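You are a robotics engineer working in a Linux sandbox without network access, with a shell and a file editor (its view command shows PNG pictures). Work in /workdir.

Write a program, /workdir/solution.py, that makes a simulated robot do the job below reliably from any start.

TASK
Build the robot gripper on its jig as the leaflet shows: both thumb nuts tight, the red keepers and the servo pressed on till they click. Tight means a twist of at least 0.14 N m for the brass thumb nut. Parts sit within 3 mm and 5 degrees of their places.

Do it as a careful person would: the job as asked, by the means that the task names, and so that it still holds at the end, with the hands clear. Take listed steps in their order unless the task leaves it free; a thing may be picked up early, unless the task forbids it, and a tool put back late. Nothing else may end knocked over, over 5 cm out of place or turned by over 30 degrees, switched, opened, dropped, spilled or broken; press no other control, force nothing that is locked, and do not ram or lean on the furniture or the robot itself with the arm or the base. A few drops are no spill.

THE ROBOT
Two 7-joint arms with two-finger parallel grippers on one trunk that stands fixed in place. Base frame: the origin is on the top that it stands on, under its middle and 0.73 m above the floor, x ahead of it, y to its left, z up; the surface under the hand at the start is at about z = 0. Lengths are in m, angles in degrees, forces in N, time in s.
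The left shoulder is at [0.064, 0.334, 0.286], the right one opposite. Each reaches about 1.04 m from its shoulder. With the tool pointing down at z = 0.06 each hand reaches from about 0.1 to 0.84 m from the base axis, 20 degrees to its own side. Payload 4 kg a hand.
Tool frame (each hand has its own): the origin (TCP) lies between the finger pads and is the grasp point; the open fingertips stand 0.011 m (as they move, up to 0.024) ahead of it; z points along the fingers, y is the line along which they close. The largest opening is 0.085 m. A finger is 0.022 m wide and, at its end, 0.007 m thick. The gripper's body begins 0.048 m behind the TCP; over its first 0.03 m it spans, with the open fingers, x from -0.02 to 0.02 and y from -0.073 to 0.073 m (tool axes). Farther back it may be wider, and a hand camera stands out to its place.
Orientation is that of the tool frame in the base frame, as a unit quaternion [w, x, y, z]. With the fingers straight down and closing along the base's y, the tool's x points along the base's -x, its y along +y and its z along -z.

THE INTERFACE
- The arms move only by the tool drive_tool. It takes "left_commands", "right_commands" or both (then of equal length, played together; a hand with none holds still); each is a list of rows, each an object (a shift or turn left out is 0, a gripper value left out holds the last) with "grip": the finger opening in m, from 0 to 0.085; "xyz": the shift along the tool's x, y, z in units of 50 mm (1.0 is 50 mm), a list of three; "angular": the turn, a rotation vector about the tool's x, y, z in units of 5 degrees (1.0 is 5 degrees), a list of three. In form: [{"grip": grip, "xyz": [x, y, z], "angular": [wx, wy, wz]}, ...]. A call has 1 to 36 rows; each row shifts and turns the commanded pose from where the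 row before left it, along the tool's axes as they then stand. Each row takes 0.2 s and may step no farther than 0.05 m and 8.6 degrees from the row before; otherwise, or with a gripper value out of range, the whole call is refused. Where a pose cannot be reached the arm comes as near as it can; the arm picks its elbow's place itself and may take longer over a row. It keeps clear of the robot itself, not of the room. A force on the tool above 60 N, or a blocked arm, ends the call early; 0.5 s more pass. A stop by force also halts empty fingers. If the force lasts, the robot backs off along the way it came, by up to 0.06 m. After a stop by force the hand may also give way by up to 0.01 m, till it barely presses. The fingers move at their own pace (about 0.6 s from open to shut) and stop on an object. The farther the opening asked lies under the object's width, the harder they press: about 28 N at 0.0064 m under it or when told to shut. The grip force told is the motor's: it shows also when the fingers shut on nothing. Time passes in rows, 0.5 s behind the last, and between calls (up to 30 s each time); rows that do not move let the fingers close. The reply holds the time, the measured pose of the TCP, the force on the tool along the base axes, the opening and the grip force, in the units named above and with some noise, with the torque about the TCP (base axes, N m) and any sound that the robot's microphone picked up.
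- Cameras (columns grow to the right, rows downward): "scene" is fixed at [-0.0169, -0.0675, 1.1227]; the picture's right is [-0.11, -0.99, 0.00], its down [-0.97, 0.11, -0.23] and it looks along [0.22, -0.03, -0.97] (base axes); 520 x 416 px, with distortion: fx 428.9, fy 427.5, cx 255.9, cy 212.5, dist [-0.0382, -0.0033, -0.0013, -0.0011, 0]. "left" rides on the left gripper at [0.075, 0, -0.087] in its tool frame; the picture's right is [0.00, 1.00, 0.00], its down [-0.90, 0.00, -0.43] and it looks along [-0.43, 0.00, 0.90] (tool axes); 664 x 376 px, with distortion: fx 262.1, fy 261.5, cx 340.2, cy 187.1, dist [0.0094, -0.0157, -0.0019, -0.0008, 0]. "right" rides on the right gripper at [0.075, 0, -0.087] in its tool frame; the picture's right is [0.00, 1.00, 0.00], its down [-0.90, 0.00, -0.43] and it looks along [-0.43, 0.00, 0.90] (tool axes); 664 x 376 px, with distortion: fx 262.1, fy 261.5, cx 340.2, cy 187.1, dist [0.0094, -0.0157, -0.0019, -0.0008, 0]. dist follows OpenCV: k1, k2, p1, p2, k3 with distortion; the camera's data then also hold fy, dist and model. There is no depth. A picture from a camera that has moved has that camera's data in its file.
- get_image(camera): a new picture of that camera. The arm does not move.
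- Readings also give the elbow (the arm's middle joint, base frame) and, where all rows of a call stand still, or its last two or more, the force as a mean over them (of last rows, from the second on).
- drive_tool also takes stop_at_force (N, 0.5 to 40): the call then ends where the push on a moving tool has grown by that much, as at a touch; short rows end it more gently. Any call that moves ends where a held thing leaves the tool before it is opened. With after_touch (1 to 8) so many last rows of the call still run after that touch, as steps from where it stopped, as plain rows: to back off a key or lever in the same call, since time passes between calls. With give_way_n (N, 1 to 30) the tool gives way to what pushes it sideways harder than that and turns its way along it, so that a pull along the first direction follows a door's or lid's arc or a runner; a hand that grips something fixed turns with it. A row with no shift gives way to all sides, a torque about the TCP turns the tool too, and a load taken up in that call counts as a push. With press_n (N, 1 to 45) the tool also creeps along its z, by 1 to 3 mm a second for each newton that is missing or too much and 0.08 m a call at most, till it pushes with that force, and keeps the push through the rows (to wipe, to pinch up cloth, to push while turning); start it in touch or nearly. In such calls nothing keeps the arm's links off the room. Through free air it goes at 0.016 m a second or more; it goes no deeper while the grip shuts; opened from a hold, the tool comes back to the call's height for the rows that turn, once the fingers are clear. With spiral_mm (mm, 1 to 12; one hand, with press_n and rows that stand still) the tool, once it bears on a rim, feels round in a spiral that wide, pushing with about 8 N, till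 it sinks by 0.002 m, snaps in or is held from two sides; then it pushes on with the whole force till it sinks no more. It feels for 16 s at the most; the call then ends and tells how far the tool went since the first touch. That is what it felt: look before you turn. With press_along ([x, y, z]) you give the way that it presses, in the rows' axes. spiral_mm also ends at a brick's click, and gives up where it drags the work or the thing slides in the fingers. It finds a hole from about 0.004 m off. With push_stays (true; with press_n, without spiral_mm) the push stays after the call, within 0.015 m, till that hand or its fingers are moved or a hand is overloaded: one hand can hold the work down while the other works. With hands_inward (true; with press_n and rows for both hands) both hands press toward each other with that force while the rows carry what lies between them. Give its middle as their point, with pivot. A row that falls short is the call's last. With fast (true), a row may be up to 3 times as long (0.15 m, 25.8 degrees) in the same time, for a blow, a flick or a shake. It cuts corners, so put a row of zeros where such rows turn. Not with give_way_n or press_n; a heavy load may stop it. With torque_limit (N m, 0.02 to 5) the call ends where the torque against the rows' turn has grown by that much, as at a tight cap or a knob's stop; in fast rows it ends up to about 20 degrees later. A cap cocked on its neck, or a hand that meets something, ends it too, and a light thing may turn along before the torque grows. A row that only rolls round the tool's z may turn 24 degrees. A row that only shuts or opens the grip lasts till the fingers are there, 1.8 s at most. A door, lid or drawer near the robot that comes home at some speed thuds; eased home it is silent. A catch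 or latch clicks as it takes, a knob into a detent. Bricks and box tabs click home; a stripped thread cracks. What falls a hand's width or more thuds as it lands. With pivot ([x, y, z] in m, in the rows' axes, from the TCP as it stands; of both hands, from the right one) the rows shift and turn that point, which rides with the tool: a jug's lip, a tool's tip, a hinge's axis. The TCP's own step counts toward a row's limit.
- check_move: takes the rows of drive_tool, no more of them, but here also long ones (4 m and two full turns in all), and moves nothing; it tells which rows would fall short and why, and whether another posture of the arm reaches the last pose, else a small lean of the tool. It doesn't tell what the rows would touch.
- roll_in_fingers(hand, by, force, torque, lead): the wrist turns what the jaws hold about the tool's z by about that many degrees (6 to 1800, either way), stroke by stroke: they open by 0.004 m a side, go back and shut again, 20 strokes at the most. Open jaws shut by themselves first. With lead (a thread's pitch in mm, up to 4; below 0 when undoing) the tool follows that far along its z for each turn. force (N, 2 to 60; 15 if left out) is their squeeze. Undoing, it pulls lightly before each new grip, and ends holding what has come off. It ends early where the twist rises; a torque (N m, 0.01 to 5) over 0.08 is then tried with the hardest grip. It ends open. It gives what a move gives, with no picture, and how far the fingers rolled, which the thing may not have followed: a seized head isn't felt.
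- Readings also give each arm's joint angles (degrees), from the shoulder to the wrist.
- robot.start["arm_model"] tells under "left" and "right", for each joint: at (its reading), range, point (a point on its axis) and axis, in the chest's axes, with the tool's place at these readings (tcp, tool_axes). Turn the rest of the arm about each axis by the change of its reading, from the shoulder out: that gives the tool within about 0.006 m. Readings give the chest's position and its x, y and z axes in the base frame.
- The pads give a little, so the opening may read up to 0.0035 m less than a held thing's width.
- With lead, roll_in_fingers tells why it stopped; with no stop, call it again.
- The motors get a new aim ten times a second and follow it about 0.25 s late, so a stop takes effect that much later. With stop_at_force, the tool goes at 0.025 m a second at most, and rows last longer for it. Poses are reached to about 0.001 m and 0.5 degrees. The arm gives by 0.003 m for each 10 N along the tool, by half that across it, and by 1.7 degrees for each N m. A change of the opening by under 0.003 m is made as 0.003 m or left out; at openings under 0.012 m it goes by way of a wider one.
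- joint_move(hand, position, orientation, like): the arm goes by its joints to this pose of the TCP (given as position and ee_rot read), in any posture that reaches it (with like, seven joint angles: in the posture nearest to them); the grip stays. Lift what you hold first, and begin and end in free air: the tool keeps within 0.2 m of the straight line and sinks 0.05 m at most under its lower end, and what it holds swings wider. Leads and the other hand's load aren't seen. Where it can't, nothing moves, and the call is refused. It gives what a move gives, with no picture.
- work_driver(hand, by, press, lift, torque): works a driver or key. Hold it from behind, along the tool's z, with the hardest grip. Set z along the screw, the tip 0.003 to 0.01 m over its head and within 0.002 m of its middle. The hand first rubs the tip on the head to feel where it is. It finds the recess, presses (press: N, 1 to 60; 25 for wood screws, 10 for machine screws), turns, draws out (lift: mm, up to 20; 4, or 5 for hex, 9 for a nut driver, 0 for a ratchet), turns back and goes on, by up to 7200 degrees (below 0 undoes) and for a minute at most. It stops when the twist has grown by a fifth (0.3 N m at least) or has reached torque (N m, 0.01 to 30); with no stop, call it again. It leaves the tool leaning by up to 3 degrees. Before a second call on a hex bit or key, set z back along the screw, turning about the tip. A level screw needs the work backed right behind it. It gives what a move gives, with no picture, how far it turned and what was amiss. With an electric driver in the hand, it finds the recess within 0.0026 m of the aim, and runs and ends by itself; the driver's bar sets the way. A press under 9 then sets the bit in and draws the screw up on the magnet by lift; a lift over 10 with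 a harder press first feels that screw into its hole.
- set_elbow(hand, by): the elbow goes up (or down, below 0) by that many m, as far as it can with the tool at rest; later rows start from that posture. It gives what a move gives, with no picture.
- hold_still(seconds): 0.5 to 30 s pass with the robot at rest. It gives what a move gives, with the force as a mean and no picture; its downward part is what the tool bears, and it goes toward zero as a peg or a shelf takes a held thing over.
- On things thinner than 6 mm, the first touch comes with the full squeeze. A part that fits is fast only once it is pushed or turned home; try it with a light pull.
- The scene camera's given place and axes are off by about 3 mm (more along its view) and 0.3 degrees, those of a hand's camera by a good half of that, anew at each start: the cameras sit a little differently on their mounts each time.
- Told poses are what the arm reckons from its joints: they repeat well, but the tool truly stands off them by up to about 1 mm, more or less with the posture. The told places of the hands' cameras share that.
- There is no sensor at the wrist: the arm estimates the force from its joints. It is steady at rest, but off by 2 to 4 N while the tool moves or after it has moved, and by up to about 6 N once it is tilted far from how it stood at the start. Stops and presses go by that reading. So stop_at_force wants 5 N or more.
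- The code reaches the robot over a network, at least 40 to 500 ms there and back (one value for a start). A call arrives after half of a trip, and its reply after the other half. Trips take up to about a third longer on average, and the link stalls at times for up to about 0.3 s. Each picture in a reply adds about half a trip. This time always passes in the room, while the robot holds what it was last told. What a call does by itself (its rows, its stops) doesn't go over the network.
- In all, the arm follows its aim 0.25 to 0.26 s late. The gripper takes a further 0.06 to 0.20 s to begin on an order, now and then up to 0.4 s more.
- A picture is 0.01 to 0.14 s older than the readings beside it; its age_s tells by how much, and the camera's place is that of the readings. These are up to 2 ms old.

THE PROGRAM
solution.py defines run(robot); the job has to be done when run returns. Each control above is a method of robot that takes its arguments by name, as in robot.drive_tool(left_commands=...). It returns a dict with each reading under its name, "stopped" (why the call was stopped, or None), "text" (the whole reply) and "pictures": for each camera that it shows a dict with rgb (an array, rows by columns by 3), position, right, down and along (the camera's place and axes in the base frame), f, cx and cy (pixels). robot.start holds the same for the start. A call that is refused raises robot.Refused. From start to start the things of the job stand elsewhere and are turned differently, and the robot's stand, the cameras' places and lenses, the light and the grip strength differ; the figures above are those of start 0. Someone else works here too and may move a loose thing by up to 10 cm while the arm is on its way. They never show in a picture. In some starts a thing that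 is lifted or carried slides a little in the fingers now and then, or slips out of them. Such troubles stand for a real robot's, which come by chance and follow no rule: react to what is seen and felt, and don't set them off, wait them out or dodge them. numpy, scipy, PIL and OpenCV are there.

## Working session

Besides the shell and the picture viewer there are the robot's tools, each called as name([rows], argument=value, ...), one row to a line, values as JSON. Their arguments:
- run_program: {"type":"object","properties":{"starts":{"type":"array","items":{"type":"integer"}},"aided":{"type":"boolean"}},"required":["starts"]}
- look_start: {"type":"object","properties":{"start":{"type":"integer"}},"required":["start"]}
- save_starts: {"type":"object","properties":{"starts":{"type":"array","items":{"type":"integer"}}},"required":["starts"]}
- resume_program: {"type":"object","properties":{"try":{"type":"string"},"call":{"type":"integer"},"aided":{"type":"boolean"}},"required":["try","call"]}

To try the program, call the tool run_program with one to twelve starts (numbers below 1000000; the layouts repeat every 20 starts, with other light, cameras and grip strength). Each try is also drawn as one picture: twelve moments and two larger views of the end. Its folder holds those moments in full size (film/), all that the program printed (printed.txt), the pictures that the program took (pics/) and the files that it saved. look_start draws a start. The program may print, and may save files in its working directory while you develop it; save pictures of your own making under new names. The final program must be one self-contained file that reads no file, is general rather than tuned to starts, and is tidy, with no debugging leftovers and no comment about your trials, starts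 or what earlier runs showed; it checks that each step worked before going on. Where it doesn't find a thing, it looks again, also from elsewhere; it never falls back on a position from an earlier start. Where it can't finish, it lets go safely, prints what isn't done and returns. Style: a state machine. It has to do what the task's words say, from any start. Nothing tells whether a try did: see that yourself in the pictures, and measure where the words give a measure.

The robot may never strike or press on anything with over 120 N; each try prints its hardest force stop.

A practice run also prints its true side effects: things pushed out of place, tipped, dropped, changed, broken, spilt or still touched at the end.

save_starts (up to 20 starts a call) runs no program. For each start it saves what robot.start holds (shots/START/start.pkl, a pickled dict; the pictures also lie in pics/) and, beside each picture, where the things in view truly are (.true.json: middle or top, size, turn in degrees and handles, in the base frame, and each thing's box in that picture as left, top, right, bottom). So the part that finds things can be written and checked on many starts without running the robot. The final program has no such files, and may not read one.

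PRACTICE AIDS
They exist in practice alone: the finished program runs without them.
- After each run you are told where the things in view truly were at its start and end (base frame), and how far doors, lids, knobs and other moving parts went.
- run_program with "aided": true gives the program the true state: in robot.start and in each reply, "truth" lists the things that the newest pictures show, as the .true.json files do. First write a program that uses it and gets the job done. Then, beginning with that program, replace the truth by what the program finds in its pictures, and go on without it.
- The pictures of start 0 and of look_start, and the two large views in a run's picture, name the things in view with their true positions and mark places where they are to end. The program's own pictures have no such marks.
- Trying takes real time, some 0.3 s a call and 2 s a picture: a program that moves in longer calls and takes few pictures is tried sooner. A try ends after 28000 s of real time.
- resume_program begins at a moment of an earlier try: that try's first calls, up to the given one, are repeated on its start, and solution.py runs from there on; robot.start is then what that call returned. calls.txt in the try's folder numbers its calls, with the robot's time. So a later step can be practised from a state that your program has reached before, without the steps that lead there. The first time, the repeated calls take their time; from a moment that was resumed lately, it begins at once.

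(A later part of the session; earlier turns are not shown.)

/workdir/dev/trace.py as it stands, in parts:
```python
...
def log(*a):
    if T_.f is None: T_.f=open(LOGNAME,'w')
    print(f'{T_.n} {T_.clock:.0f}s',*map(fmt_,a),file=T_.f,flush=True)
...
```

```bash
cd /workdir; cat src/i_machine.py dev/trace.py dev/build.py
```

```text
# ---------------------------------------------------------------- the job, as a state machine

class Assembler:
    """Each state is a method that does one thing, checks it and returns the next state.

    survey -> choose -> approach -> grasp -> carry -> align -> insert -> inspect -> press or tighten -> choose
    A part that lies badly or in the way goes from carry to lay_down, one that is held badly to put_aside.
    A lost part leads to search, a move that goes wrong to recover, and the end is always finish.
    """
    HOVER = 60
    TWIST = 0.22
    MOST_ATTEMPTS, MOST_SURVEYS, MOST_TROUBLES = 30, 9, 30

    def __init__(self, robot):
        readings = dict(robot.start)
        self.arms = [Arm(robot, side, readings) for side in ("left", "right")]
        self.mishaps = (Interrupted, robot.Refused)
        self.place = Workplace([arm.shoulder for arm in self.arms])
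        self.planner = Planner(self.place, self.arms)
        self.arm, self.plan, self.load, self.goal = self.arms[0], None, None, np.eye(4)
        self.surveys, self.troubles, self.attempts = 0, 0, collections.Counter()

    def run(self):
        state = self.survey
        while state:
            log('STATE', state.__name__)  # DEV
            try:
                state = state()
            except self.mishaps as trouble:
                print(f"Trouble in state '{state.__name__}': {trouble}")
                log('TROUBLE', trouble)  # DEV
                self.troubles += 1
                state = self.recover if self.troubles < self.MOST_TROUBLES else self.finish

    # ------------------------------------------------------------ what several states do

    def travel(self, arm, goal, opening=None):
        """Brings a hand to a pose, with the other arm out of the way."""
        other = self.arms[arm is self.arms[0]]
        if gap(other.tool, other.parking())[0] > 30:
            self.go(other, other.parking())
        self.go(arm, goal, opening)

    def go(self, arm, goal, opening=None):
        self.arm, load = arm, self.load if self.load and arm is self.plan.arm else None
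        if load:
            load.pose = arm.tool @ inverse(self.plan.hold)
        for elbow in (0, 0.3):
            if elbow:
                arm.call("set_elbow", hand=arm.side, by=elbow)
            path = self.planner.route(arm, goal, arm.opening if opening is None else opening, load)
            if path is None:
                raise NoWay("something is in the way")
            if arm.can_follow(path):
                return arm.move(*path, step=25 if load else 49, opening=opening)
            log('CANNOT FOLLOW')  # DEV
        raise NoWay("the arm does not reach there")

    def views_from(self, stops):
        """Pictures from those of the stops that the arms can get to."""
        views = []
        for arm, tool, opening in stops:
            with contextlib.suppress(NoWay):
                self.travel(arm, tool, opening)
                views.append(arm.look())
        if not views:
            raise NoWay("there is no place to look from")
        return views

    def sees_load(self, view):
        """Finds in a picture how the part lies between the jaws; tells whether it is seen there."""
        plan = self.plan
        expected = view.tool @ inverse(plan.hold)
        fit = held_fit(plan.part.kind, expected, view)
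        log_held(plan, fit, expected)  # DEV
        if not plan.arm.grips:
            raise Interrupted(f"the {plan.part.kind.name} has left the hand")
        if fit.score > 0.25:
            plan.part.pose, plan.hold = fit.pose, inverse(fit.pose) @ view.tool
        return fit.score > 0.25

    def let_go(self, play):
        plan = self.plan
        plan.part.pose, self.load = plan.part.kind.righted(plan.arm.tool @ inverse(plan.hold)), None
        plan.arm.grip(min(plan.width + 2 * play, WIDEST))
        plan.arm.move(plan.arm.tool @ pose((0, 0, -12)), plan.arm.tool @ pose((0, 0, -45)))

    # ------------------------------------------------------------ states: finding the next part

    def survey(self):
        """Sweeps both hand cameras over the table, along another line each time."""
        ahead, aside = ((340, 0), (280, 90), (380, -70))[self.surveys % 3]
        self.surveys += 1
        stops = []
        for arm in self.arms:
            for yaw, y in ((90, -80), (90, 170), (90, 420), (-90, 670), (-90, 420), (-90, 170)):
                camera = pose((ahead, arm.sign * (y + aside), 320), tool_down(arm.sign * yaw))
                stops.append((arm, camera @ pose(-CAMERA_PLACE), WIDEST))
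        views = self.views_from(stops)
        if self.place.jig.pose is None and not self.place.find_bench(views):
            return self.choose
        self.place.refresh(views)
        self.place.find_parts(views)
        return self.survey if self.place.missing() and self.surveys == 1 else self.choose

    def choose(self):
        """Takes the next step of the leaflet."""
        checkpoint(self)  # DEV
        part = self.place.next_part()
        self.attempts[part] += 1
        if part is None or self.attempts[part] > self.MOST_ATTEMPTS:
            return self.finish
        if any(lost.last_seen is not None for lost in self.place.missing()):
            return self.search
        if part.pose is None:
            return self.survey if self.surveys < self.MOST_SURVEYS else self.finish
        if part.mounted:
            return self.inspect
        self.plan = self.planner.plan_for(part)
        if self.plan is None:
            log('NO PLAN', part.kind.name)  # DEV
            part.lose()
            return self.search
        return self.approach

    def search(self):
        """Looks round the place where a lost part was last seen, and then over the whole table."""
        part = next(lost for lost in self.place.missing() if lost.last_seen is not None)
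        point, part.last_seen = part.last_seen, None
        views = self.views_from(self.planner.vantages(point))
        self.place.refresh(views)
        self.place.find_parts(views)
        log_part(part)  # DEV
        return self.survey if part.pose is None and self.surveys < self.MOST_SURVEYS else self.choose

    def approach(self):
        """Looks at the part from two places close by, and plans again on what that shows."""
        place, part, self.goal = self.place, self.plan.part, self.plan.pick
        log_plan(self.plan)  # DEV
        views = self.views_from(self.planner.lookouts(self.plan, self.HOVER))
        place.refit(part, views)
        measured = part.pose is not None
        place.refresh(views, [part])
        place.find_parts(views)
        log_part(part)  # DEV
        wanted = place.next_part()
        self.plan = self.planner.plan_for(wanted) if measured and wanted.pose is not None else None
        if self.plan is None or self.plan.part is not part:
            return self.choose
        distance, twist = gap(self.arm.tool, self.plan.pick @ pose((0, 0, -self.HOVER)))
        return self.grasp if (distance < 45 and twist < 35) or self.attempts[wanted] % 3 == 0 else self.choose

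    # ------------------------------------------------------------ states: handling it

    def grasp(self):
        """Lowers the open jaws round the part, shuts them and sees that they have it."""
        plan = self.plan
        arm, self.goal = plan.arm, plan.pick
        log_plan(plan)  # DEV
        hover = self.goal @ pose((0, 0, -self.HOVER))
        if max(gap(arm.tool, hover)) > 10:
            self.travel(arm, hover)
        arm.move(hover, opening=plan.opening)
        if arm.feel(self.goal, 8) < 2:
            arm.grip(0)
            log('closed', arm.opening, plan.width, gap(arm.tool, self.goal), arm.read('gripper_force'))  # DEV
            plan.hold = inverse(plan.part.pose) @ arm.tool
            if arm.grips and -6 < arm.opening - plan.width < 3 and self.sees_load(arm.look()):
                self.load = plan.part
                return self.carry
        log('GRASP FAILED', gap(arm.tool, self.goal))  # DEV
        self.planner.failures.append((arm, self.goal))
        arm.move(hover, step=23, opening=max(plan.opening, min(arm.opening + 6 * arm.grips, WIDEST)))
        return self.choose

    def carry(self):
        """Brings the part over its seat or its free spot."""
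        plan = self.plan
        self.goal = plan.target @ plan.hold
        plan.arm.move(shifted(plan.arm.tool, 14 * Z), step=8)
        self.travel(plan.arm, shifted(self.goal, (plan.part.kind.entry + 10 if plan.mounting else 25) * Z))
        return self.align if plan.mounting else self.lay_down

    def put_aside(self):
        """Picks a free spot for a part that has to be taken anew."""
        plan = self.plan
        plan.mounting, plan.target = False, self.planner.free_spot(plan)
        if plan.target is None:
            raise NoWay("there is no free spot on the table")
        return self.carry

    def lay_down(self):
        """Sets the part on the table, lets it go and sees how it has come to rest."""
        plan, place = self.plan, self.place
        arm, part, view = plan.arm, plan.part, plan.arm.look()
        place.refresh([view], [part])
        target = self.planner.free_spot(plan) if self.sees_load(view) else None
        self.goal = (plan.target if target is None else target) @ plan.hold
        if max(gap(arm.tool, shifted(self.goal, 25 * Z))) > 3:
            self.travel(arm, shifted(self.goal, 25 * Z))
        arm.feel(self.goal, 6, 4)
        self.let_go(8)
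        place.refit(part, self.views_from(self.planner.lookouts(plan, self.HOVER)[-1:]))
        log_part(part)  # DEV
        return self.choose

    # ------------------------------------------------------------ states: mounting it

    def align(self):
        """Lines the part up over its pins, by one picture that shows both."""
        plan, place = self.plan, self.place
        arm, entry = plan.arm, plan.part.kind.entry
        for _ in range(4):
            view = arm.look()
            if not (self.sees_load(view) and self.planner.can_mount(plan)):
                break
            self.goal = place.jig_in(view) @ inverse(place.jig.pose) @ plan.target @ plan.hold
            self.goal = aim_error(self)  # DEV
            hover = shifted(self.goal, (entry + 10) * Z)
            if max(gap(arm.tool, hover)) < 4:
                arm.settle(shifted(self.goal, (entry + 2.5) * Z))
                return self.insert
            arm.move(hover, step=20)
        return self.put_aside

    def insert(self):
        """Lowers the part over its pins, feeling round for them if it does not go down at once."""
        plan = self.plan
        arm, kind = plan.arm, plan.part.kind
        for hand in self.arms:
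            hand.clicked = False
        rise = arm.feel(shifted(self.goal, -3 * Z), 8, 4) - 3
        log('short', kind.name, rise, arm.tool[:3, 3] - self.goal[:3, 3], gap(arm.tool, self.goal)[1], arm.read('force'))  # DEV
        if rise > kind.standing + SEATED:
            arm.push(8, [{}] * 3, spiral_mm=3)
            log('SPIRAL', arm.tool[:3, 3] - self.goal[:3, 3], gap(arm.tool, self.goal)[1], arm.read('force'))  # DEV
            rise = arm.tool[2, 3] - self.goal[2, 3]
        plan.misses += rise > kind.standing + SEATED
        if rise < kind.standing + SEATED or (plan.misses > 1 and rise < kind.entry - 4):
            plan.part.mounted = True
            self.let_go(RELEASE_GAP)
            return self.inspect
        log('MISS')  # DEV
        arm.move(shifted(arm.tool, (kind.entry + 10 - rise) * Z), step=8)
        return self.align if plan.misses < 3 else self.put_aside

    def inspect(self):
        """Sees in a picture, or else in two, whether the part sits on its pins and how high."""
        place, part = self.place, self.place.next_part()
        arm, tool = self.planner.overhead(part)
        self.goal, views = tool, self.views_from([(arm, tool, WIDEST)])
        seat = place.jig_in(views[0]) @ part.seat
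        if not place.refit_seated(part, seat, views[0]):
            place.refit(part, self.views_from([(arm, tool @ pose((0, y, -15)), WIDEST) for y in (-50, 50, 0)]))
            log('SECOND LOOK', part.rise_over(seat)); log_part(part)  # DEV
        rise = part.rise_over(seat)
        part.mounted, part.driven = rise < part.kind.standing + SEATED, part.driven and rise < SEATED
        if not part.mounted:
            return self.choose
        part.pose, self.goal = place.jig.pose @ part.seat, pose(apply(seat, part.shape.centre * [1, 1, 0]), tool[:3, :3])
        part.fixed = part.driven or part.kind.fixing == "set"
        return self.choose if part.fixed else self.tighten if part.kind.round else self.press

    def press(self):
        """Pushes the part home with the shut fingertips, till it clicks or is felt to have sunk."""
        arm, part = self.arm, self.place.next_part()
        home = shifted(self.goal, (part.shape.high[2] + fingertip(0)) * Z)

        def touch():
            arm.move(shifted(home, 9 * Z), step=20, opening=0)
            return arm.feel(shifted(home, -6 * Z), 6, 4)

        height = touch()
        for force in (32, 44):
            if not part.fixed:
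                arm.push(force, [{}] * 10)
                log('pressed', height - 6, arm.tool[:3, 3] - home[:3, 3])  # DEV
                part.fixed = any(hand.clicked for hand in self.arms) or height - touch() > 1
        arm.move(shifted(home, 30 * Z), step=20)
        return self.choose

    def tighten(self):
        """Runs the nut down its stud, with the fingertips just over the servo's pocket, till it is twice found tight."""
        arm, part = self.arm, self.place.next_part()
        grip, stops = shifted(self.goal, (8.7 + fingertip(20)) * Z), 0
        arm.move(shifted(grip, 22 * Z), step=20, opening=30)
        arm.settle(shifted(grip, 16 * Z))
        for _ in range(8):
            if stops == 2 or arm.opening < 15 or arm.feel(pose(grip[:3, 3], arm.tool[:3, :3]), 8) > 3:
                break
            reply = arm.call("roll_in_fingers", hand=arm.side, by=720, torque=self.TWIST, lead=0.2)
            stops = stops + 1 if "torque" in str(reply["stopped"]) else 0
            log('rolled', arm.tool[:3, 3] - grip[:3, 3], angle(arm.tool[:3, 2], -Z), arm.opening, arm.read('force'), arm.read('moment'), nut_truth(arm, part))  # DEV
        part.driven = stops == 2
        arm.move(shifted(arm.tool, 30 * Z), step=20, opening=30 if arm.grips else None)
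        return self.choose

    # ------------------------------------------------------------ states: trouble and the end

    def recover(self):
        """Finds out whether the hand still has its part, and lifts it clear."""
        arm = self.arm
        arm.drive([{}, {}])
        if self.load and not self.plan.arm.grips:
            self.load.pose = self.plan.arm.tool @ inverse(self.plan.hold)
            self.load.lose()
            self.load = None
        else:
            self.planner.failures.append((arm, self.goal))
        if arm.grips and not self.load:
            arm.grip(min(arm.opening + 8, WIDEST))
        if arm.tool[2, 3] < 105:
            arm.feel(pose((*arm.tool[:2, 3], 110), arm.tool[:3, :3]), 20)
        return self.put_aside if self.load else self.choose

    def finish(self):
        """Sets down what is still held, takes both hands clear and tells what is not done."""
        if self.load:
            with contextlib.suppress(*self.mishaps):
                arm = self.plan.arm
                arm.feel(pose((*arm.tool[:2, 3], 20), arm.tool[:3, :3]), 6)
                self.let_go(RELEASE_GAP)
        for arm in self.arms:
            with contextlib.suppress(*self.mishaps):
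                self.go(arm, arm.parking())
        undone = [part.kind.name for part in self.place.parts if not part.fixed]
        print("Not done: " + ", ".join(undone) if undone else "The gripper is built.")


def run(robot):
    Assembler(robot).run()
import pickle, time, traceback
np.set_printoptions(suppress=True,precision=2,linewidth=200)
RESUME=None; LOGNAME='log.txt'; SAVE=True
class T_: n=0; clock=0; f=None; truth={}; t0=time.process_time()
TRUE={'palm plate':'white palm plate','blue-dot finger':'blue-dot gripper finger','yellow-dot finger':'yellow-dot gripper finger','wrist stub':'aluminium wrist stub','red keeper':'red pin keeper','cover plate':'white cover plate','thumb nut':'brass thumb nut','servo':'black servo'}
def fmt_(x):
    if isinstance(x,(float,np.floating)): return f'{x:.2f}'
    if isinstance(x,tuple): return '('+' '.join(map(fmt_,x))+')'
    return str(x)
def log(*a):
    if T_.f is None: T_.f=open(LOGNAME,'w')
    print(f'{T_.n} {T_.clock:.0f}s',*map(fmt_,a),file=T_.f,flush=True)
def true_of(part):
    L=[t for t in T_.truth if t['name']==TRUE.get(part.kind.name,part.kind.name)]
    if not L or part.pose is None: return [(t['centre'],t['tilt']) for t in L]
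    t=min(L,key=lambda t:np.linalg.norm(1000*np.array(t['centre'])-part.centre)); return 'true-est',np.round(1000*np.array(t['centre'])-part.centre,1),'tilt',t['tilt']
def log_part(p): log('part',p.kind.name,None if p.pose is None else (np.round(p.centre,1),'tilt',p.kind.tilt(p.pose)),'score',getattr(getattr(p,'fit',None),'score',None),true_of(p))
def log_plan(p): log('plan',p.part.kind.name,p.arm.side,'mount' if p.mounting else 'move','cost',p.cost,'w',p.width,p.opening,'hold',np.round(apply(p.hold,(0,0,fingertip(p.width))),1),p.hold[:3,2],'at',np.round(p.pick[:3,3]),'roll',round(p.arm.roll(p.pick)),'to',np.round((p.target@p.hold)[:3,3]),round(p.arm.roll(p.target@p.hold)))
def log_held(plan,fit,exp):
    R=plan.arm.tool[:3,:3]; c=fit.shape.centre
    log('held',fit.score,'d',R.T@(apply(fit.pose,c)-apply(exp,c)),'rot',R.T@turn_vector(fit.pose[:3,:3]@exp[:3,:3].T),'open',plan.arm.opening)
AIM=0; LADDER=False
def aim_error(m):
    if not AIM or m.plan.misses: return m.goal
    if not hasattr(m.plan,'err'): m.plan.err=turn(Z,np.random.uniform(0,360))@X*np.random.uniform(.6,1)*AIM; log('AIMERR',m.plan.err)
    return shifted(m.goal,m.plan.err)
def nut_truth(arm,part):
    if not T_.truth: return ''
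    arm.look(); return [(t['centre'][2],t['yaw']) for t in T_.truth if 'nut' in t['name'] and np.linalg.norm(1000*np.array(t['centre'])-part.centre)<20]
def ladder(m):
    part=m.place.parts[-3]; arm,tool=m.planner.overhead(part); v=m.views_from([(arm,tool,WIDEST)])[0]; seat=m.place.jig_in(v)@part.seat
    g=pose(seat[:3,3]+(8.7+fingertip(20))*Z,tool[:3,:3]); arm.move(shifted(g,15*Z),opening=30)
    for tq in (0.22,0.3,0.4,0.5,0.7,1.0,1.5):
        arm.feel(pose(g[:3,3],arm.tool[:3,:3]),8); r=arm.call("roll_in_fingers",hand=arm.side,by=200,torque=tq,lead=0.2); log('LADDER',tq,nut_truth(arm,part),arm.tool[:3,3]-g[:3,3])
        if 'torque' not in str(r['stopped']): break
    arm.move(shifted(arm.tool,60*Z))
def checkpoint(m):
    P=m.place
    if SAVE: pickle.dump(dict(parts=[(p.pose,p.mounted,p.fixed) for p in P.parts],jig=P.jig.pose,leaflet=P.leaflet.pose,wall=P.wall.pose,plan=P.table.__dict__,err=[a.camera_error for a in m.arms],start={k:v for k,v in m.arms[0].readings.items() if k!='pictures'}),open(f'ck{T_.n}.pkl','wb'))
def restore(m,d):
    P=m.place
    for p,q in zip(P.parts,d['parts']): p.pose,p.mounted,p.fixed=q
    P.jig.pose=P.trays.pose=d['jig']; P.leaflet.pose=d['leaflet']; P.wall.pose=d['wall']; P.table=TableMap.__new__(TableMap); P.table.__dict__=d['plan']; m.surveys=1
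    for a,e in zip(m.arms,d['err']): a.camera_error=e
class Rec_:
    def __init__(s,r):
        s.r=r; s.start=dict(r.start); s.Refused=r.Refused; s.f=open('calls.pkl','wb') if SAVE else None; s.put('start',{},r.start)
    def put(s,name,k,r):
        if not s.f: return
        if isinstance(r,dict): r={**r,'pictures':{c:{a:b for a,b in p.items() if a!='rgb'} for c,p in (r.get('pictures') or {}).items()}}
        pickle.dump((name,k,r),s.f); s.f.flush()
    def __getattr__(s,name):
        def call(**k):
            T_.n+=1
            try: r=getattr(s.r,name)(**k)
            except s.Refused as e: s.put(name,k,str(e)); log('REFUSED',name,str(e)); raise
            s.put(name,k,r); T_.clock=r.get('clock',T_.clock)
            if name=='get_image': T_.truth=r.get('truth') or []
            ex={a:b for a,b in r.items() if a[:5] not in('left_','chest') and a[:6]!='right_' and a not in('text','truth','pictures','clock','every row is in reach') and b is not None and 'joints allow' not in a}
            if ex and name!='get_image': log('  !',name,str(ex).replace('the force on the tool changed by as much as was asked; the commanded pose now lies on the row\'s line, as far along as the tool got','touch')[:400])
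            return r
        return call
def run(robot):
    r=Rec_(robot)
    try:
        if RESUME:
            d=pickle.load(open(RESUME,'rb')); r.start={**d['start'],**r.start}; m=Assembler(r); restore(m,d); T_.n=int(RESUME.split('ck')[-1][:-4])
            sv=m.survey
            def survey(): m.survey=sv; return m.choose
            m.survey=survey
        else: m=Assembler(r)
        T_.m=m; m.run()
        if LADDER and m.place.next_part() is None and np.random.rand()<LADDER: ladder(m)
    except Exception: log(traceback.format_exc()); raise
    finally: log('END cpu',time.process_time()-T_.t0)
import glob,sys,re
def source(): return ''.join(open(f).read() for f in sorted(glob.glob('/workdir/src/*.py')))
if __name__=='__main__':
    s=source(); a=sys.argv[1:]
    if a==['final']: s=''.join(l for l in s.splitlines(True) if not l.rstrip().endswith('# DEV'))
    else:
        s+='\n'+open('/workdir/dev/trace.py').read()
        for f in a: s+='\n'+(f if '=' in f else open(f).read())+'\n'
    open('/workdir/solution.py','w').write(s)
```

```bash
cd /workdir; cat dev/ds.py dev/sf3.py dev/rv.py dev/env.py dev/ed.py dev/cl.py dev/det.py dev/det3.py dev/plan_test.py dev/both.sh; ls runs | tail -40
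```

```text
"dataset of close views with truth"
from rv import *
SH=[np.array([60,330,286.]),np.array([60,-330,286.])]
exec([l for l in open('trace.py') if l.startswith('TRUE=')][0])
def pictures(runs,name,states,W):
    for run in runs:
        R=Run(run); cur=None; L={}
        for l in R.lines:
            w=l.split()
            if len(w)>3 and w[2]=='plan': L[int(w[0])]=name in l
        for n in R.pics:
            k=[i for i in L if i<n]
            if k and L[max(k)] and R.state(n) in states:
                R.world(n,W); v=R.view(n); v.name=run[-2:]+':'+v.name; v.state=R.state(n); v.n=n; v.R=R
                T=[t for t in v.truth or [] if t['name']==TRUE.get(name,name)]
                v.t=min(T,key=lambda t:np.linalg.norm(1000*np.array(t['centre'])-v.tool[:3,3])) if T else None
                yield v
from ds import *
from types import SimpleNamespace as NS
def refine(make,p0,items,fixed=(),rounds=(4,3,2,1.5,1.5),prior=1.5):
    p=dict(p0); keys=[k for k in p if k not in fixed]; mk=lambda p:Shape(make(NS(**p)),.5,1.0)
    for reach in rounds:
        sh=mk(p); E0=sh.edges; dP=[]
        for k in keys:
            E=np.vstack([s.edges() for s in make(NS(**{**p,k:p[k]+.01}))]); d=(E-E0)/.01 if E.shape==E0.shape else E0*0
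            dP.append(d[sh.edge,0]*(1-sh.share[:,None])+d[sh.edge,1]*sh.share[:,None])
        dP=np.stack(dP,-1); H=np.eye(len(keys))/prior**2; g=-np.array([p[k]-p0[k] for k in keys])/prior**2; sc=[]
        for it in items:
            v,T,slack=it; f=Fit(sh,T,[v],slack=slack,reaches=(reach+5,reach+2,reach),most=2500); it[1]=f.pose; sc.append(f.edges)
            o=Outline(sh,f.pose,v,(),4000)
            r,c=o.match(reach); J=o.jacobian(apply(f.pose,sh.centre)); Js=np.einsum('ni,nik->nk',J[:,:3]@f.pose[:3,:3],dP[o.index])
            w=c**2*o.length/(1+(r/(reach*.45))**2)**2
            A=J.T@(w[:,None]*J)+np.diag(1/np.square(slack)); B=J.T@(w[:,None]*Js); Ai=np.linalg.inv(A)
            H+=Js.T@(w[:,None]*Js)-B.T@Ai@B; g+=Js.T@(w*r)-B.T@Ai@(J.T@(w*r))
        d=np.linalg.solve(H,g)
        for k,x in zip(keys,d): p[k]+=x
    sd=np.sqrt(np.diag(np.linalg.inv(H)))
    print('edges',np.round(sc,2)); print('  ',','.join(f'{k}={p[k]:.2f}'+('?' if s>.25 else '') for k,s in zip(keys,sd)))
    return p,mk(p)
if __name__=='__main__':
  W=Workplace(SH); items=[]; part=W.parts[-1]
  for v in pictures(['016_start0','016_start1','016_start13','016_start17'],'servo',('approach','grasp','inspect'),W):
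    t=v.t
    if v.state=='inspect':
        if t['tilt']>1: continue
        items.append([v,shifted(Fit(W.assembly(),W.jig.pose,[v],W.loose(),(2,2,1.5,.1,.1,.3),most=2500).pose@part.seat,1.5*Z),(1,1,.01,.01,.01,1)])
    elif t['centre'][2]<.025 and t['tilt'] in(6,7):
        rot=turn(Z,t['yaw']+180)@turn(Y,-6.6); c=1000*np.array(t['centre'])-.2*Z
        items.append([v,pose(c-rot@part.shape.centre,rot),(3,3,.01,.01,.01,3)])
    else: continue
    v.tints=v.tints.astype('float16')
  print([i[0].name for i in items])
  def rr(L,W_,r): return [q for x,y,a in [(L-r,W_-r,0),(r-L,W_-r,90),(r-L,r-W_,180),(L-r,r-W_,270)] for q in arc(x,y,r,a,a+90,2)]
  def servo(p):
    return [Solid(rr(p.L,p.W,p.r),0,p.b0,'black'),Solid(rr(p.L+.01,p.W+.01,p.r),p.b0,p.b1,'blue'),Solid(rr(p.L,p.W,p.r),p.b1,p.H,'black'),Solid(rectangle(-p.lx,p.lx,-p.ly,p.ly),p.H2,p.H2,'white'),
      Solid(rectangle(-p.tl,p.tl,-p.tw,p.tw),p.t0,p.t1,'black'),Solid(circle(10,0,2.65),-3,0,'brass'),Solid(rectangle(p.cx,-p.L,-p.cw,p.cw),p.c0,p.c1,'grey')]
  p0=dict(L=20,W=10,r=.6,b0=17,b1=28,H=35.7,H2=36.2,lx=13.35,ly=5.9,tl=26.5,tw=9,t0=7.8,t1=10.2,cx=-23,cw=4,c0=28,c1=33)
  p,sh=refine(servo,p0,items)
  save('a',mont([overlay(v,[(sh,T)],None,(320,380),.6) for v,T,_ in items[::max(1,len(items)//12)][:12]],4))
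from env import *
def calls(run):
    f=open(f'/workdir/runs/{run}/calls.pkl','rb'); L=[]
    while True:
        try: L.append(pickle.load(f))
        except EOFError: return L
def tool_of(r,s): return pose(1000*np.array(r[s+'_position']),Rotation.from_quat(np.roll(r[s+'_ee_rot'],-1)).as_matrix())
class Run:
    def __init__(s,run):
        s.run=run; s.L=calls(run); s.hands={k:FakeHand(k) for k in('left','right')}; s.rd=[]; rd={}
        for name,k,r in s.L:
            if isinstance(r,dict): rd={**rd,**r}
            s.rd.append(rd)
        s.cks=sorted(int(f.split('ck')[-1][:-4]) for f in glob.glob(f'/workdir/runs/{run}/ck*.pkl'))
        s.lines=open(f'/workdir/runs/{run}/log.txt').read().splitlines(); s.off=int(s.lines[0].split()[0])
        s.pics=[i+s.off for i,c in enumerate(s.L) if c[0]=='get_image']
    def state(s,n): return [l.split()[3] for l in s.lines if ' STATE ' in l and int(l.split()[0])<n][-1]
    def ck(s,n): return load(f'/workdir/runs/{s.run}/ck{max([c for c in s.cks if c<n] or s.cks[:1])}.pkl')
    def world(s,n,W):
        d=s.ck(n)
        for p,q in zip(W.parts,d['parts']): p.pose,p.mounted,p.fixed=q
        W.jig.pose=W.trays.pose=d['jig']; W.leaflet.pose=d['leaflet']; W.wall.pose=d['wall']; W.table=TableMap.__new__(TableMap); W.table.__dict__=d['plan']
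        for h,e in zip(s.hands.values(),d['err']): h.camera_error=e
        return W
    def view(s,n):
        i=n-s.off; name,k,r=s.L[i]; side=k['camera']; h=s.hands[side]; h.tool=tool_of(s.rd[i],side); h.opening=float(np.clip(1000*s.rd[i][side+'_opening'],0,85))
        d=dict(r['pictures'][side]); F=sorted(glob.glob(f'/workdir/runs/{s.run}/pics/*.png'),key=lambda f:int(os.path.basename(f).split('_')[0])); f=F[len(F)-len(s.pics)+s.pics.index(n)]; assert side in f
        d['rgb']=cv2.imread(f)[:,:,::-1]; v=View(d,h); v.name=f'{n}{side[0]}'; v.truth=r.get('truth'); return v
import os
os.environ['OPENBLAS_NUM_THREADS']='1'
import sys; sys.path.insert(0,'/workdir/dev')
import build,time,json
_s=build.source(); open('/tmp/sol_src.py','w').write(_s)
exec(compile(_s,'/tmp/sol_src.py','exec'))
from v import load,mont,save,glob,pickle
np.set_printoptions(suppress=True,precision=2,linewidth=160)
def log(*a): print(*a)
class FakeHand:
    def __init__(s,side='left'): s.camera_error=np.eye(4); s.side=side
def mkview(f,hands):
    d=load(f); side=d.get('side')
    if side is None:
        side=min(('left','right'),key=lambda h:np.linalg.norm(np.array(d['last'][h+'_position'])-d['position']))
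        w,x,y,z=d['last'][side+'_ee_rot']; d['tool']=pose(1000*np.array(d['last'][side+'_position']),Rotation.from_quat([x,y,z,w]).as_matrix())
    h=hands.setdefault(side,FakeHand(side)); h.tool=d['tool']; h.opening=1000*d['last'][side+'_opening']
    v=View(d,h); v.name=os.path.basename(f)[:-4]; v.truth=d.get('truth'); v.d=d
    return v
def overlay(view,items,z=2,size=None,gam=.8,others=(),centre=None):
    "items: (shape,pose)"
    os_=[Outline(s,T,view,others,1500) for s,T in items]
    px=np.vstack([o.pixels for o in os_]) if os_ else np.zeros((0,2))
    if size is None: c=view.size/2; size=view.size*z
    else: c=(px.min(0)+px.max(0))/2 if len(px) else view.size/2
    if centre is not None: c=centre
    if z is None: z=min(6,.85*min(np.array(size)/(np.ptp(px,axis=0)+4))) if len(px) else 1
    M=np.array([[z,0,-z*c[0]+size[0]/2],[0,z,-z*c[1]+size[1]/2]])
    a=cv2.warpAffine(view.rgb,M,(int(size[0]),int(size[1])),flags=cv2.INTER_CUBIC); a=(255*(np.clip(a,0,255)/255)**gam).astype('uint8')
    for p in px@M[:,:2].T+M[:,2]:
        x,y=np.round(p-.5).astype(int)
        if x>=0 and y>=0: a[y:y+(2 if z>1.2 else 1),x:x+(2 if z>1.2 else 1)]=(255,0,255)
    cv2.putText(a,getattr(view,'name',''),(3,12),0,.45,(255,255,0),1)
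    return a
def ed(f,*pairs):
    p='/workdir/src/'+f if '/' not in f else f; s=open(p).read()
    for a,b in zip(pairs[::2],pairs[1::2]):
        assert s.count(a)==1,(f,s.count(a),a[:70])
        s=s.replace(a,b)
    open(p,'w').write(s)
from rv import *
R=Run(sys.argv[1]); a,b=int(sys.argv[2]),int(sys.argv[3])
for n in range(a,min(b+1,len(R.L)+R.off)):
    name,k,r=R.L[n-R.off]
    if name in('get_image','check_move','start') or not isinstance(r,dict): print(n,name,r if not isinstance(r,dict) else r['text'][:150] if name=='check_move' and 'fall short' in r['text'] else ''); continue
    s=k.get('hand') or ('left' if 'left_commands' in k else 'right'); T=tool_of(r,s)
    print(n,round(r['clock'],1),name[:5],s[0],len(k.get(s+'_commands',[])),{a:b for a,b in k.items() if 'commands' not in a and a not in('hand','position','orientation','like')},np.round(T[:3,3],1),round(bearing(-T[:3,0]),1),'F',r[s+'_force'],'M',r[s+'_moment'],'o',round(r[s+'_opening']*1000,1),r[s+'_gripper_force'],(r['stopped'] or '')[:60],r.get('heard',''),r[s+'_joint angles'] if len(sys.argv)>4 else '')
from env import *
import sys
t=time.time(); STEPS=leaflet_steps(); KINDS=list({k.name:k for k,_ in STEPS}.values()); JIG=Shape(jig_solids(),1,2.); LEAF=Shape(leaflet_solids(),6,10.); print('models',time.time()-t)
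NAMES={'palm plate':'white palm plate','blue-dot finger':'blue-dot gripper finger','yellow-dot finger':'yellow-dot gripper finger','orange link':'orange link','blue gear arm':'blue gear arm','yellow gear arm':'yellow gear arm','wrist stub':'aluminium wrist stub','red keeper':'red pin keeper','cover plate':'white cover plate','thumb nut':'brass thumb nut','servo':'black servo'}
def views_of(st):
    h={}; vs=[mkview(f,h) for f in sorted(glob.glob(f'/workdir/runs/00[69]_start{st}/*.pkl'))]
    tr={}
    for v in vs:
        for t in v.truth: tr[(t['name'],tuple(np.round(t['centre'],2)))]=t
    return vs,h,list(tr.values())
def setup(st):
    vs,h,tr=views_of(st); t=time.time(); plan=TableMap(vs)
    b=plan.locate([rectangle(-144,144,-77,77)]+[rectangle(x-140,x+140,-83,173) for x in(-320,320)]); s1=plan.last
    l=plan.locate([rectangle(0,193,-210,210)]); s2=plan.last
    jig=Body(JIG,shifted(b,8*Z)); jig.pose=Fit(JIG,jig.pose,best_views(JIG,jig.pose,vs),slack=(9,9,.001,.001,.001,3)).pose
    n=calibrate(jig,vs)
    L=[t for t in tr if t['name']=='leaflet'][0]
    print(st,'bench',round(s1,2),jig.pose[:3,3],round(bearing(jig.pose[:3,0]),2),n,'leaf',round(s2,2),None if l is None else (apply(l,(96,0,0))[:2]-1000*np.array(L['centre'][:2]),round(bearing(l[:3,0])),L['yaw']+90),[np.round(np.append(x.camera_error[:3,3],turn_vector(x.camera_error[:3,:3])),1).tolist() for x in h.values()],round(time.time()-t,1))
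    return vs,tr,jig,l,plan
if __name__=='__main__':
    for st in range(20): setup(st)
SH=[np.array([62.4,334.8,286.]),np.array([62.4,-334.8,286.])]
def world(st,W=None,views=True):
    W=W or Workplace(SH); d=pickle.load(open(f'/workdir/view/world{st}.pkl','rb'))
    for p,q in zip(W.parts,d['poses']): p.pose=q; p.mounted=p.fixed=False
    W.jig.pose=W.trays.pose=d['jig']; W.leaflet.pose=d['leaflet']; W.wall.pose=d['wall']; W.table=TableMap.__new__(TableMap); W.table.__dict__=d['plan']
    if not views: return W
    vs,h,tr=views_of(st)
    for k in h: h[k].camera_error=d['err'][k]
    return W,vs,tr
K={k.name:k for k in KINDS}
from det import *
SH=[np.array([60,330,286.]),np.array([60,-330,286.])]
for st in map(int,sys.argv[1:]):
    vs,h,tr=views_of(st); t=time.time(); W=Workplace(SH); ok=W.find_bench(vs); t1=time.time(); W.find_parts(vs)
    L=[x for x in tr if x['name']=='leaflet'][0]
    o=f"{st} {t1-t:.0f}+{time.time()-t1:.0f}s leaf {np.round(apply(W.leaflet.pose,(96,0,0))[:2]-1000*np.array(L['centre'][:2]))} {bearing(W.leaflet.pose[:3,0])-L['yaw']-90:.1f} wall {W.wall.pose[0,3]:.0f} |"
    bad=''
    for p in W.parts:
        T=[x for x in tr if x['name']==NAMES[p.kind.name]]
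        if p.pose is None: o+=' --'; bad+=f'\n    MISSING {p.kind.name} {[(x["centre"],x["tilt"]) for x in T]}'; continue
        x=min(T,key=lambda x:np.linalg.norm(1000*np.array(x['centre'])-p.centre)); d=p.centre-1000*np.array(x['centre']); a=angle(p.pose[:3,2],Z)
        if len(p.kind.likenesses)==4: a=min(a,180-a)
        o+=f' {100*p.fit.score:.0f}'
        if np.linalg.norm(d)>6 or abs(a-x['tilt'])>(15 if len(p.kind.likenesses)==4 else 10): bad+=f"\n    {p.kind.name} s{p.fit.score:.2f} d{np.round(d)} t{a:.0f}/{x['tilt']} at {np.round(p.centre)}"
    print(o+bad,flush=True)
    pickle.dump(dict(poses=[p.pose for p in W.parts],jig=W.jig.pose,leaflet=W.leaflet.pose,wall=W.wall.pose,plan=W.table.__dict__,err={k:x.camera_error for k,x in h.items()}),open(f'/workdir/view/world{st}.pkl','wb'))
from det import *
from types import SimpleNamespace as NS
exec(open('/workdir/dev/trace.py').read()); T_.f=sys.stdout; SAVE=False
W=Workplace(SH)
for st in map(int,sys.argv[1:]):
    start=pickle.load(open(f'/workdir/shots/{st}/start.pkl','rb')); m=Assembler.__new__(Assembler); rd=dict(start)
    m.arms=[Arm(NS(start=start),s,rd) for s in('left','right')]; m.place=world(st,W,False); m.planner=Planner(W,m.arms); t=time.time(); o=f'{st}:'
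    for p in W.parts:
        for i in range(8):
            pl=m.planner.plan_for(p)
            if pl is None: o+=f' [NO PLAN {p.kind.name} {np.round(p.centre)} t{p.kind.tilt(p.pose):.0f}]'; p.pose=W.jig.pose@p.seat; p.mounted=p.fixed=True; break
            if not pl.mounting: o+=f' (mv {pl.part.kind.name[:8]} t{pl.part.kind.tilt(pl.part.pose):.0f}>{pl.part.kind.tilt(pl.target):.0f} c{pl.cost:.0f})'
            else: o+=f' {pl.arm.side[0]}{pl.cost:.0f}'
            q=pl.part; q.pose=q.kind.righted(pl.target); tool=pl.target@pl.hold; rd[pl.arm.side+'_position']=tool[:3,3]/1000; rd[pl.arm.side+'_ee_rot']=np.roll(Rotation.from_matrix(tool[:3,:3]).as_quat(),1)
            if pl.mounting: p.mounted=p.fixed=True; break
            if q.kind.tilt(q.pose)<40: q.pose=turned(q.pose,turn_between(q.pose[:3,2],Z),q.centre); q.pose=shifted(q.pose,-q.cloud[:,2].min()*Z)
    print(o,f'{time.time()-t:.0f}s',flush=True)
timeout 560 python3 $1 0 1 2 3 4 5 6 7 8 9 > /tmp/o0 2>&1 & timeout 560 python3 $1 10 11 12 13 14 15 16 17 18 19 > /tmp/o1 2>&1; wait; cat /tmp/o0 /tmp/o1 | grep -v ^models
006_start6
006_start7
007_start0
008_start14
008_start5
008_start7
008_start9
009_start10
009_start11
009_start12
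009_start13
009_start14
009_start15
009_start16
009_start17
009_start18
009_start19
009_start8
009_start9
010_start11
010_start12
010_start14
010_start8
011_start11
012_start11
013_start11
014_start11
015_start11
016_start0
016_start1
016_start10
016_start13
016_start16
016_start17
016_start18
016_start2
016_start4
016_start5
016_start7
016_start9
```

```bash
cd /workdir/runs; for r in 016_start0 016_start1 016_start13 016_start17; do echo $r; ls -l --time-style=full-iso $r/ck*.pkl | awk '{print $7,$9}' | sort | sed -n '1p;5p;10p;20p;30p;$p'; ls -l --time-style=full-iso $r/pics | awk '{print $7,$9}' | sed -n '2p;$p'; ls $r/pics | wc -l; tail -1 $r/calls.txt; done; ls 016_start0 | grep -v ck; cat 016_start2/printed.txt | tail; tail -3 016_start2/log.txt
```

```text
016_start0
04:44:40.598643697 016_start0/ck41.pkl
04:49:02.411093158 016_start0/ck130.pkl
04:56:41.972746392 016_start0/ck287.pkl
05:25:18.231616624 016_start0/ck516.pkl
05:45:10.879680434 016_start0/ck613.pkl
00:00:00.000000000 000_left.json
00:00:00.000000000 665_right.png
260
617 1537.6 s drive_tool
016_start1
04:43:50.216485878 016_start1/ck41.pkl
04:48:07.371711864 016_start1/ck129.pkl
04:52:09.361212257 016_start1/ck228.pkl
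05:22:08.344339580 016_start1/ck474.pkl
05:40:06.470268824 016_start1/ck552.pkl
00:00:00.000000000 000_left.json
00:00:00.000000000 600_right.png
250
556 1314.9 s drive_tool
016_start13
04:41:15.090420099 016_start13/ck41.pkl
04:47:49.260298936 016_start13/ck130.pkl
04:53:00.373209966 016_start13/ck243.pkl
05:05:57.123837399 016_start13/ck450.pkl
05:43:16.182960148 016_start13/ck577.pkl
00:00:00.000000000 000_left.json
00:00:00.000000000 625_left.png
266
581 1475.2 s drive_tool
016_start17
04:44:49.382402312 016_start17/ck41.pkl
04:49:46.091764444 016_start17/ck134.pkl
04:56:49.437199679 016_start17/ck267.pkl
05:26:38.473119335 016_start17/ck507.pkl
05:53:59.622286773 016_start17/ck680.pkl
06:44:31.095891468 016_start17/ck1077.pkl
00:00:00.000000000 000_left.json
00:00:00.000000000 998_left.png
416
1081 2625.5 s drive_tool
calls.pkl
calls.txt
film
film.png
log.txt
pics
printed.txt
solution.py
0 0s STATE survey
```

```bash
cd /workdir/runs; cat > ../dev/tm.py <<'E'
import sys,collections
for r in sys.argv[1:]:
    L=[l.split() for l in open(f'/workdir/runs/{r}/log.txt') if ' STATE ' in l or ' END ' in l]
    T=collections.Counter(); N=collections.Counter(); C=collections.Counter()
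    for a,b in zip(L,L[1:]): T[a[3]]+=int(b[1][:-1])-int(a[1][:-1]); N[a[3]]+=1; C[a[3]]+=int(b[0])-int(a[0])
    print(r,' '.join(f'{k}:{N[k]}x/{T[k]}s/{C[k]}c' for k in T))
E
python3 ../dev/tm.py 016_start0 016_start1 016_start13 016_start17; grep -n -A14 "STATE tighten" 016_start1/log.txt | cut -c1-220 | head -60
```

```text
016_start0 survey:1x/79s/41c choose:25x/0s/0c approach:21x/257s/137c grasp:19x/179s/80c carry:43x/216s/85c lay_down:5x/49s/36c align:14x/76s/55c insert:14x/83s/43c inspect:16x/42s/48c recover:25x/57s/28c put_aside:24x/0s/0c search:1x/13s/9c press:3x/31s/12c tighten:2x/448s/39c finish:1x/8s/4c
016_start1 survey:1x/60s/41c choose:23x/0s/0c approach:19x/221s/124c grasp:19x/161s/76c carry:19x/166s/61c lay_down:5x/45s/41c align:14x/64s/55c insert:14x/87s/45c inspect:16x/40s/48c search:1x/9s/9c press:3x/30s/12c tighten:2x/426s/40c finish:1x/6s/4c
016_start13 survey:1x/57s/41c choose:26x/0s/0c approach:23x/256s/144c grasp:20x/254s/82c carry:21x/159s/64c lay_down:6x/65s/48c align:14x/67s/51c insert:14x/97s/45c inspect:16x/37s/48c press:3x/31s/12c recover:1x/6s/2c put_aside:1x/0s/0c tighten:2x/440s/40c finish:1x/6s/4c
016_start17 survey:1x/121s/41c choose:53x/0s/0c approach:27x/352s/178c grasp:26x/272s/106c carry:32x/283s/104c lay_down:6x/75s/48c align:22x/130s/81c insert:20x/154s/63c inspect:44x/225s/195c recover:4x/18s/6c put_aside:6x/0s/0c search:1x/12s/9c press:24x/510s/206c tighten:2x/463s/40c finish:1x/11s/4c
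342:451 774s STATE tighten
343-457 840s   ! roll_in_fingers {'fingers rolled': 720.0, 'strokes': 6}
344-458 840s rolled [ 0.18  0.85 -1.87] 0.26 32.00 [-0.6  0.8 -0.9] [-0.07  0.06 -0.08] [(0.049, 98.0)]
345-460 899s   ! roll_in_fingers {'fingers rolled': 720.0, 'strokes': 6}
346-461 899s rolled [ 0.58  0.95 -0.87] 0.51 31.30 [-0.3  0.2 -0.6] [-0.09 -0.08 -0.15] [(0.047, 107.0)]
347-463 958s   ! roll_in_fingers {'fingers rolled': 720.0, 'strokes': 6}
348-464 958s rolled [ 0.28  0.65 -0.67] 1.20 31.30 [ 0.3  1.  -1.1] [-0.21  0.11 -0.14] [(0.045, 108.0)]
349-466 972s   ! roll_in_fingers {'stopped': 'the twist at the wrist rose to the torque asked for', 'fingers rolled': 21.0, 'strokes': 2}
350-467 972s rolled [-0.12  1.15 -0.67] 0.57 31.30 [-0.2  2.1  0.2] [-0.29  0.04 -0.12] [(0.045, 74.0)]
351-469 985s   ! roll_in_fingers {'stopped': 'the twist at the wrist rose to the torque asked for', 'fingers rolled': 2.0, 'strokes': 2}
352-470 985s rolled [0.58 0.85 0.43] 0.34 31.60 [-0.2  0.2 -1.9] [ 0.03 -0.14 -0.16] [(0.045, 73.0)]
353-471 987s STATE choose
354-471 987s STATE inspect
355-474 989s   jig 0.60 [ 0.15 -1.44  0.53] [ 0.23 -0.1  -0.16]
356-474 989s inspect thumb nut 0.73 [ 0.01  0.09 -0.64] [-1.83 -1.08 -0.  ] (true-est [-0.5  1.8 -0.3] tilt 0)
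--
378:499 1036s STATE tighten
379-505 1102s   ! roll_in_fingers {'fingers rolled': 720.0, 'strokes': 6}
380-506 1102s rolled [ 0.27 -1.32 -1.32] 0.26 31.30 [-1.1  0.  -0.2] [ 0.04 -0.12  0.11] [(0.049, -84.0)]
381-508 1161s   ! roll_in_fingers {'fingers rolled': 720.0, 'strokes': 6}
382-509 1161s rolled [ 0.87 -1.12 -1.72] 0.41 31.30 [-2.   1.6  0.2] [-0.25 -0.21  0.01] [(0.047, -83.0)]
383-511 1220s   ! roll_in_fingers {'fingers rolled': 720.0, 'strokes': 6}
384-512 1220s rolled [ 0.37 -1.62 -0.72] 0.46 31.30 [-0.3  1.2  0.2] [-0.19  0.01  0.13] [(0.045, -83.0)]
385-514 1234s   ! roll_in_fingers {'stopped': 'the twist at the wrist rose to the torque asked for', 'fingers rolled': 21.0, 'strokes': 2}
386-515 1234s rolled [ 0.97 -0.72  0.18] 0.81 31.30 [-1.1  0.5  0.8] [-0.04 -0.15  0.03] [(0.045, -116.0)]
387-517 1247s   ! roll_in_fingers {'stopped': 'the twist at the wrist rose to the torque asked for', 'fingers rolled': 2.0, 'strokes': 2}
388-518 1247s rolled [-0.03 -1.32  0.28] 0.80 31.60 [-4.4  1.4  0.8] [-0.18 -0.56  0.06] [(0.045, -116.0)]
389-519 1249s STATE choose
390-519 1249s STATE inspect
391-522 1251s   jig 0.67 [0.71 1.92 0.82] [-0.16  0.04  0.09]
392-522 1251s inspect thumb nut 0.80 [-0.04  0.15  0.08] [-0.32 -2.3  -0.  ] (true-est [-1.  -1.8 -0.3] tilt 0)
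```

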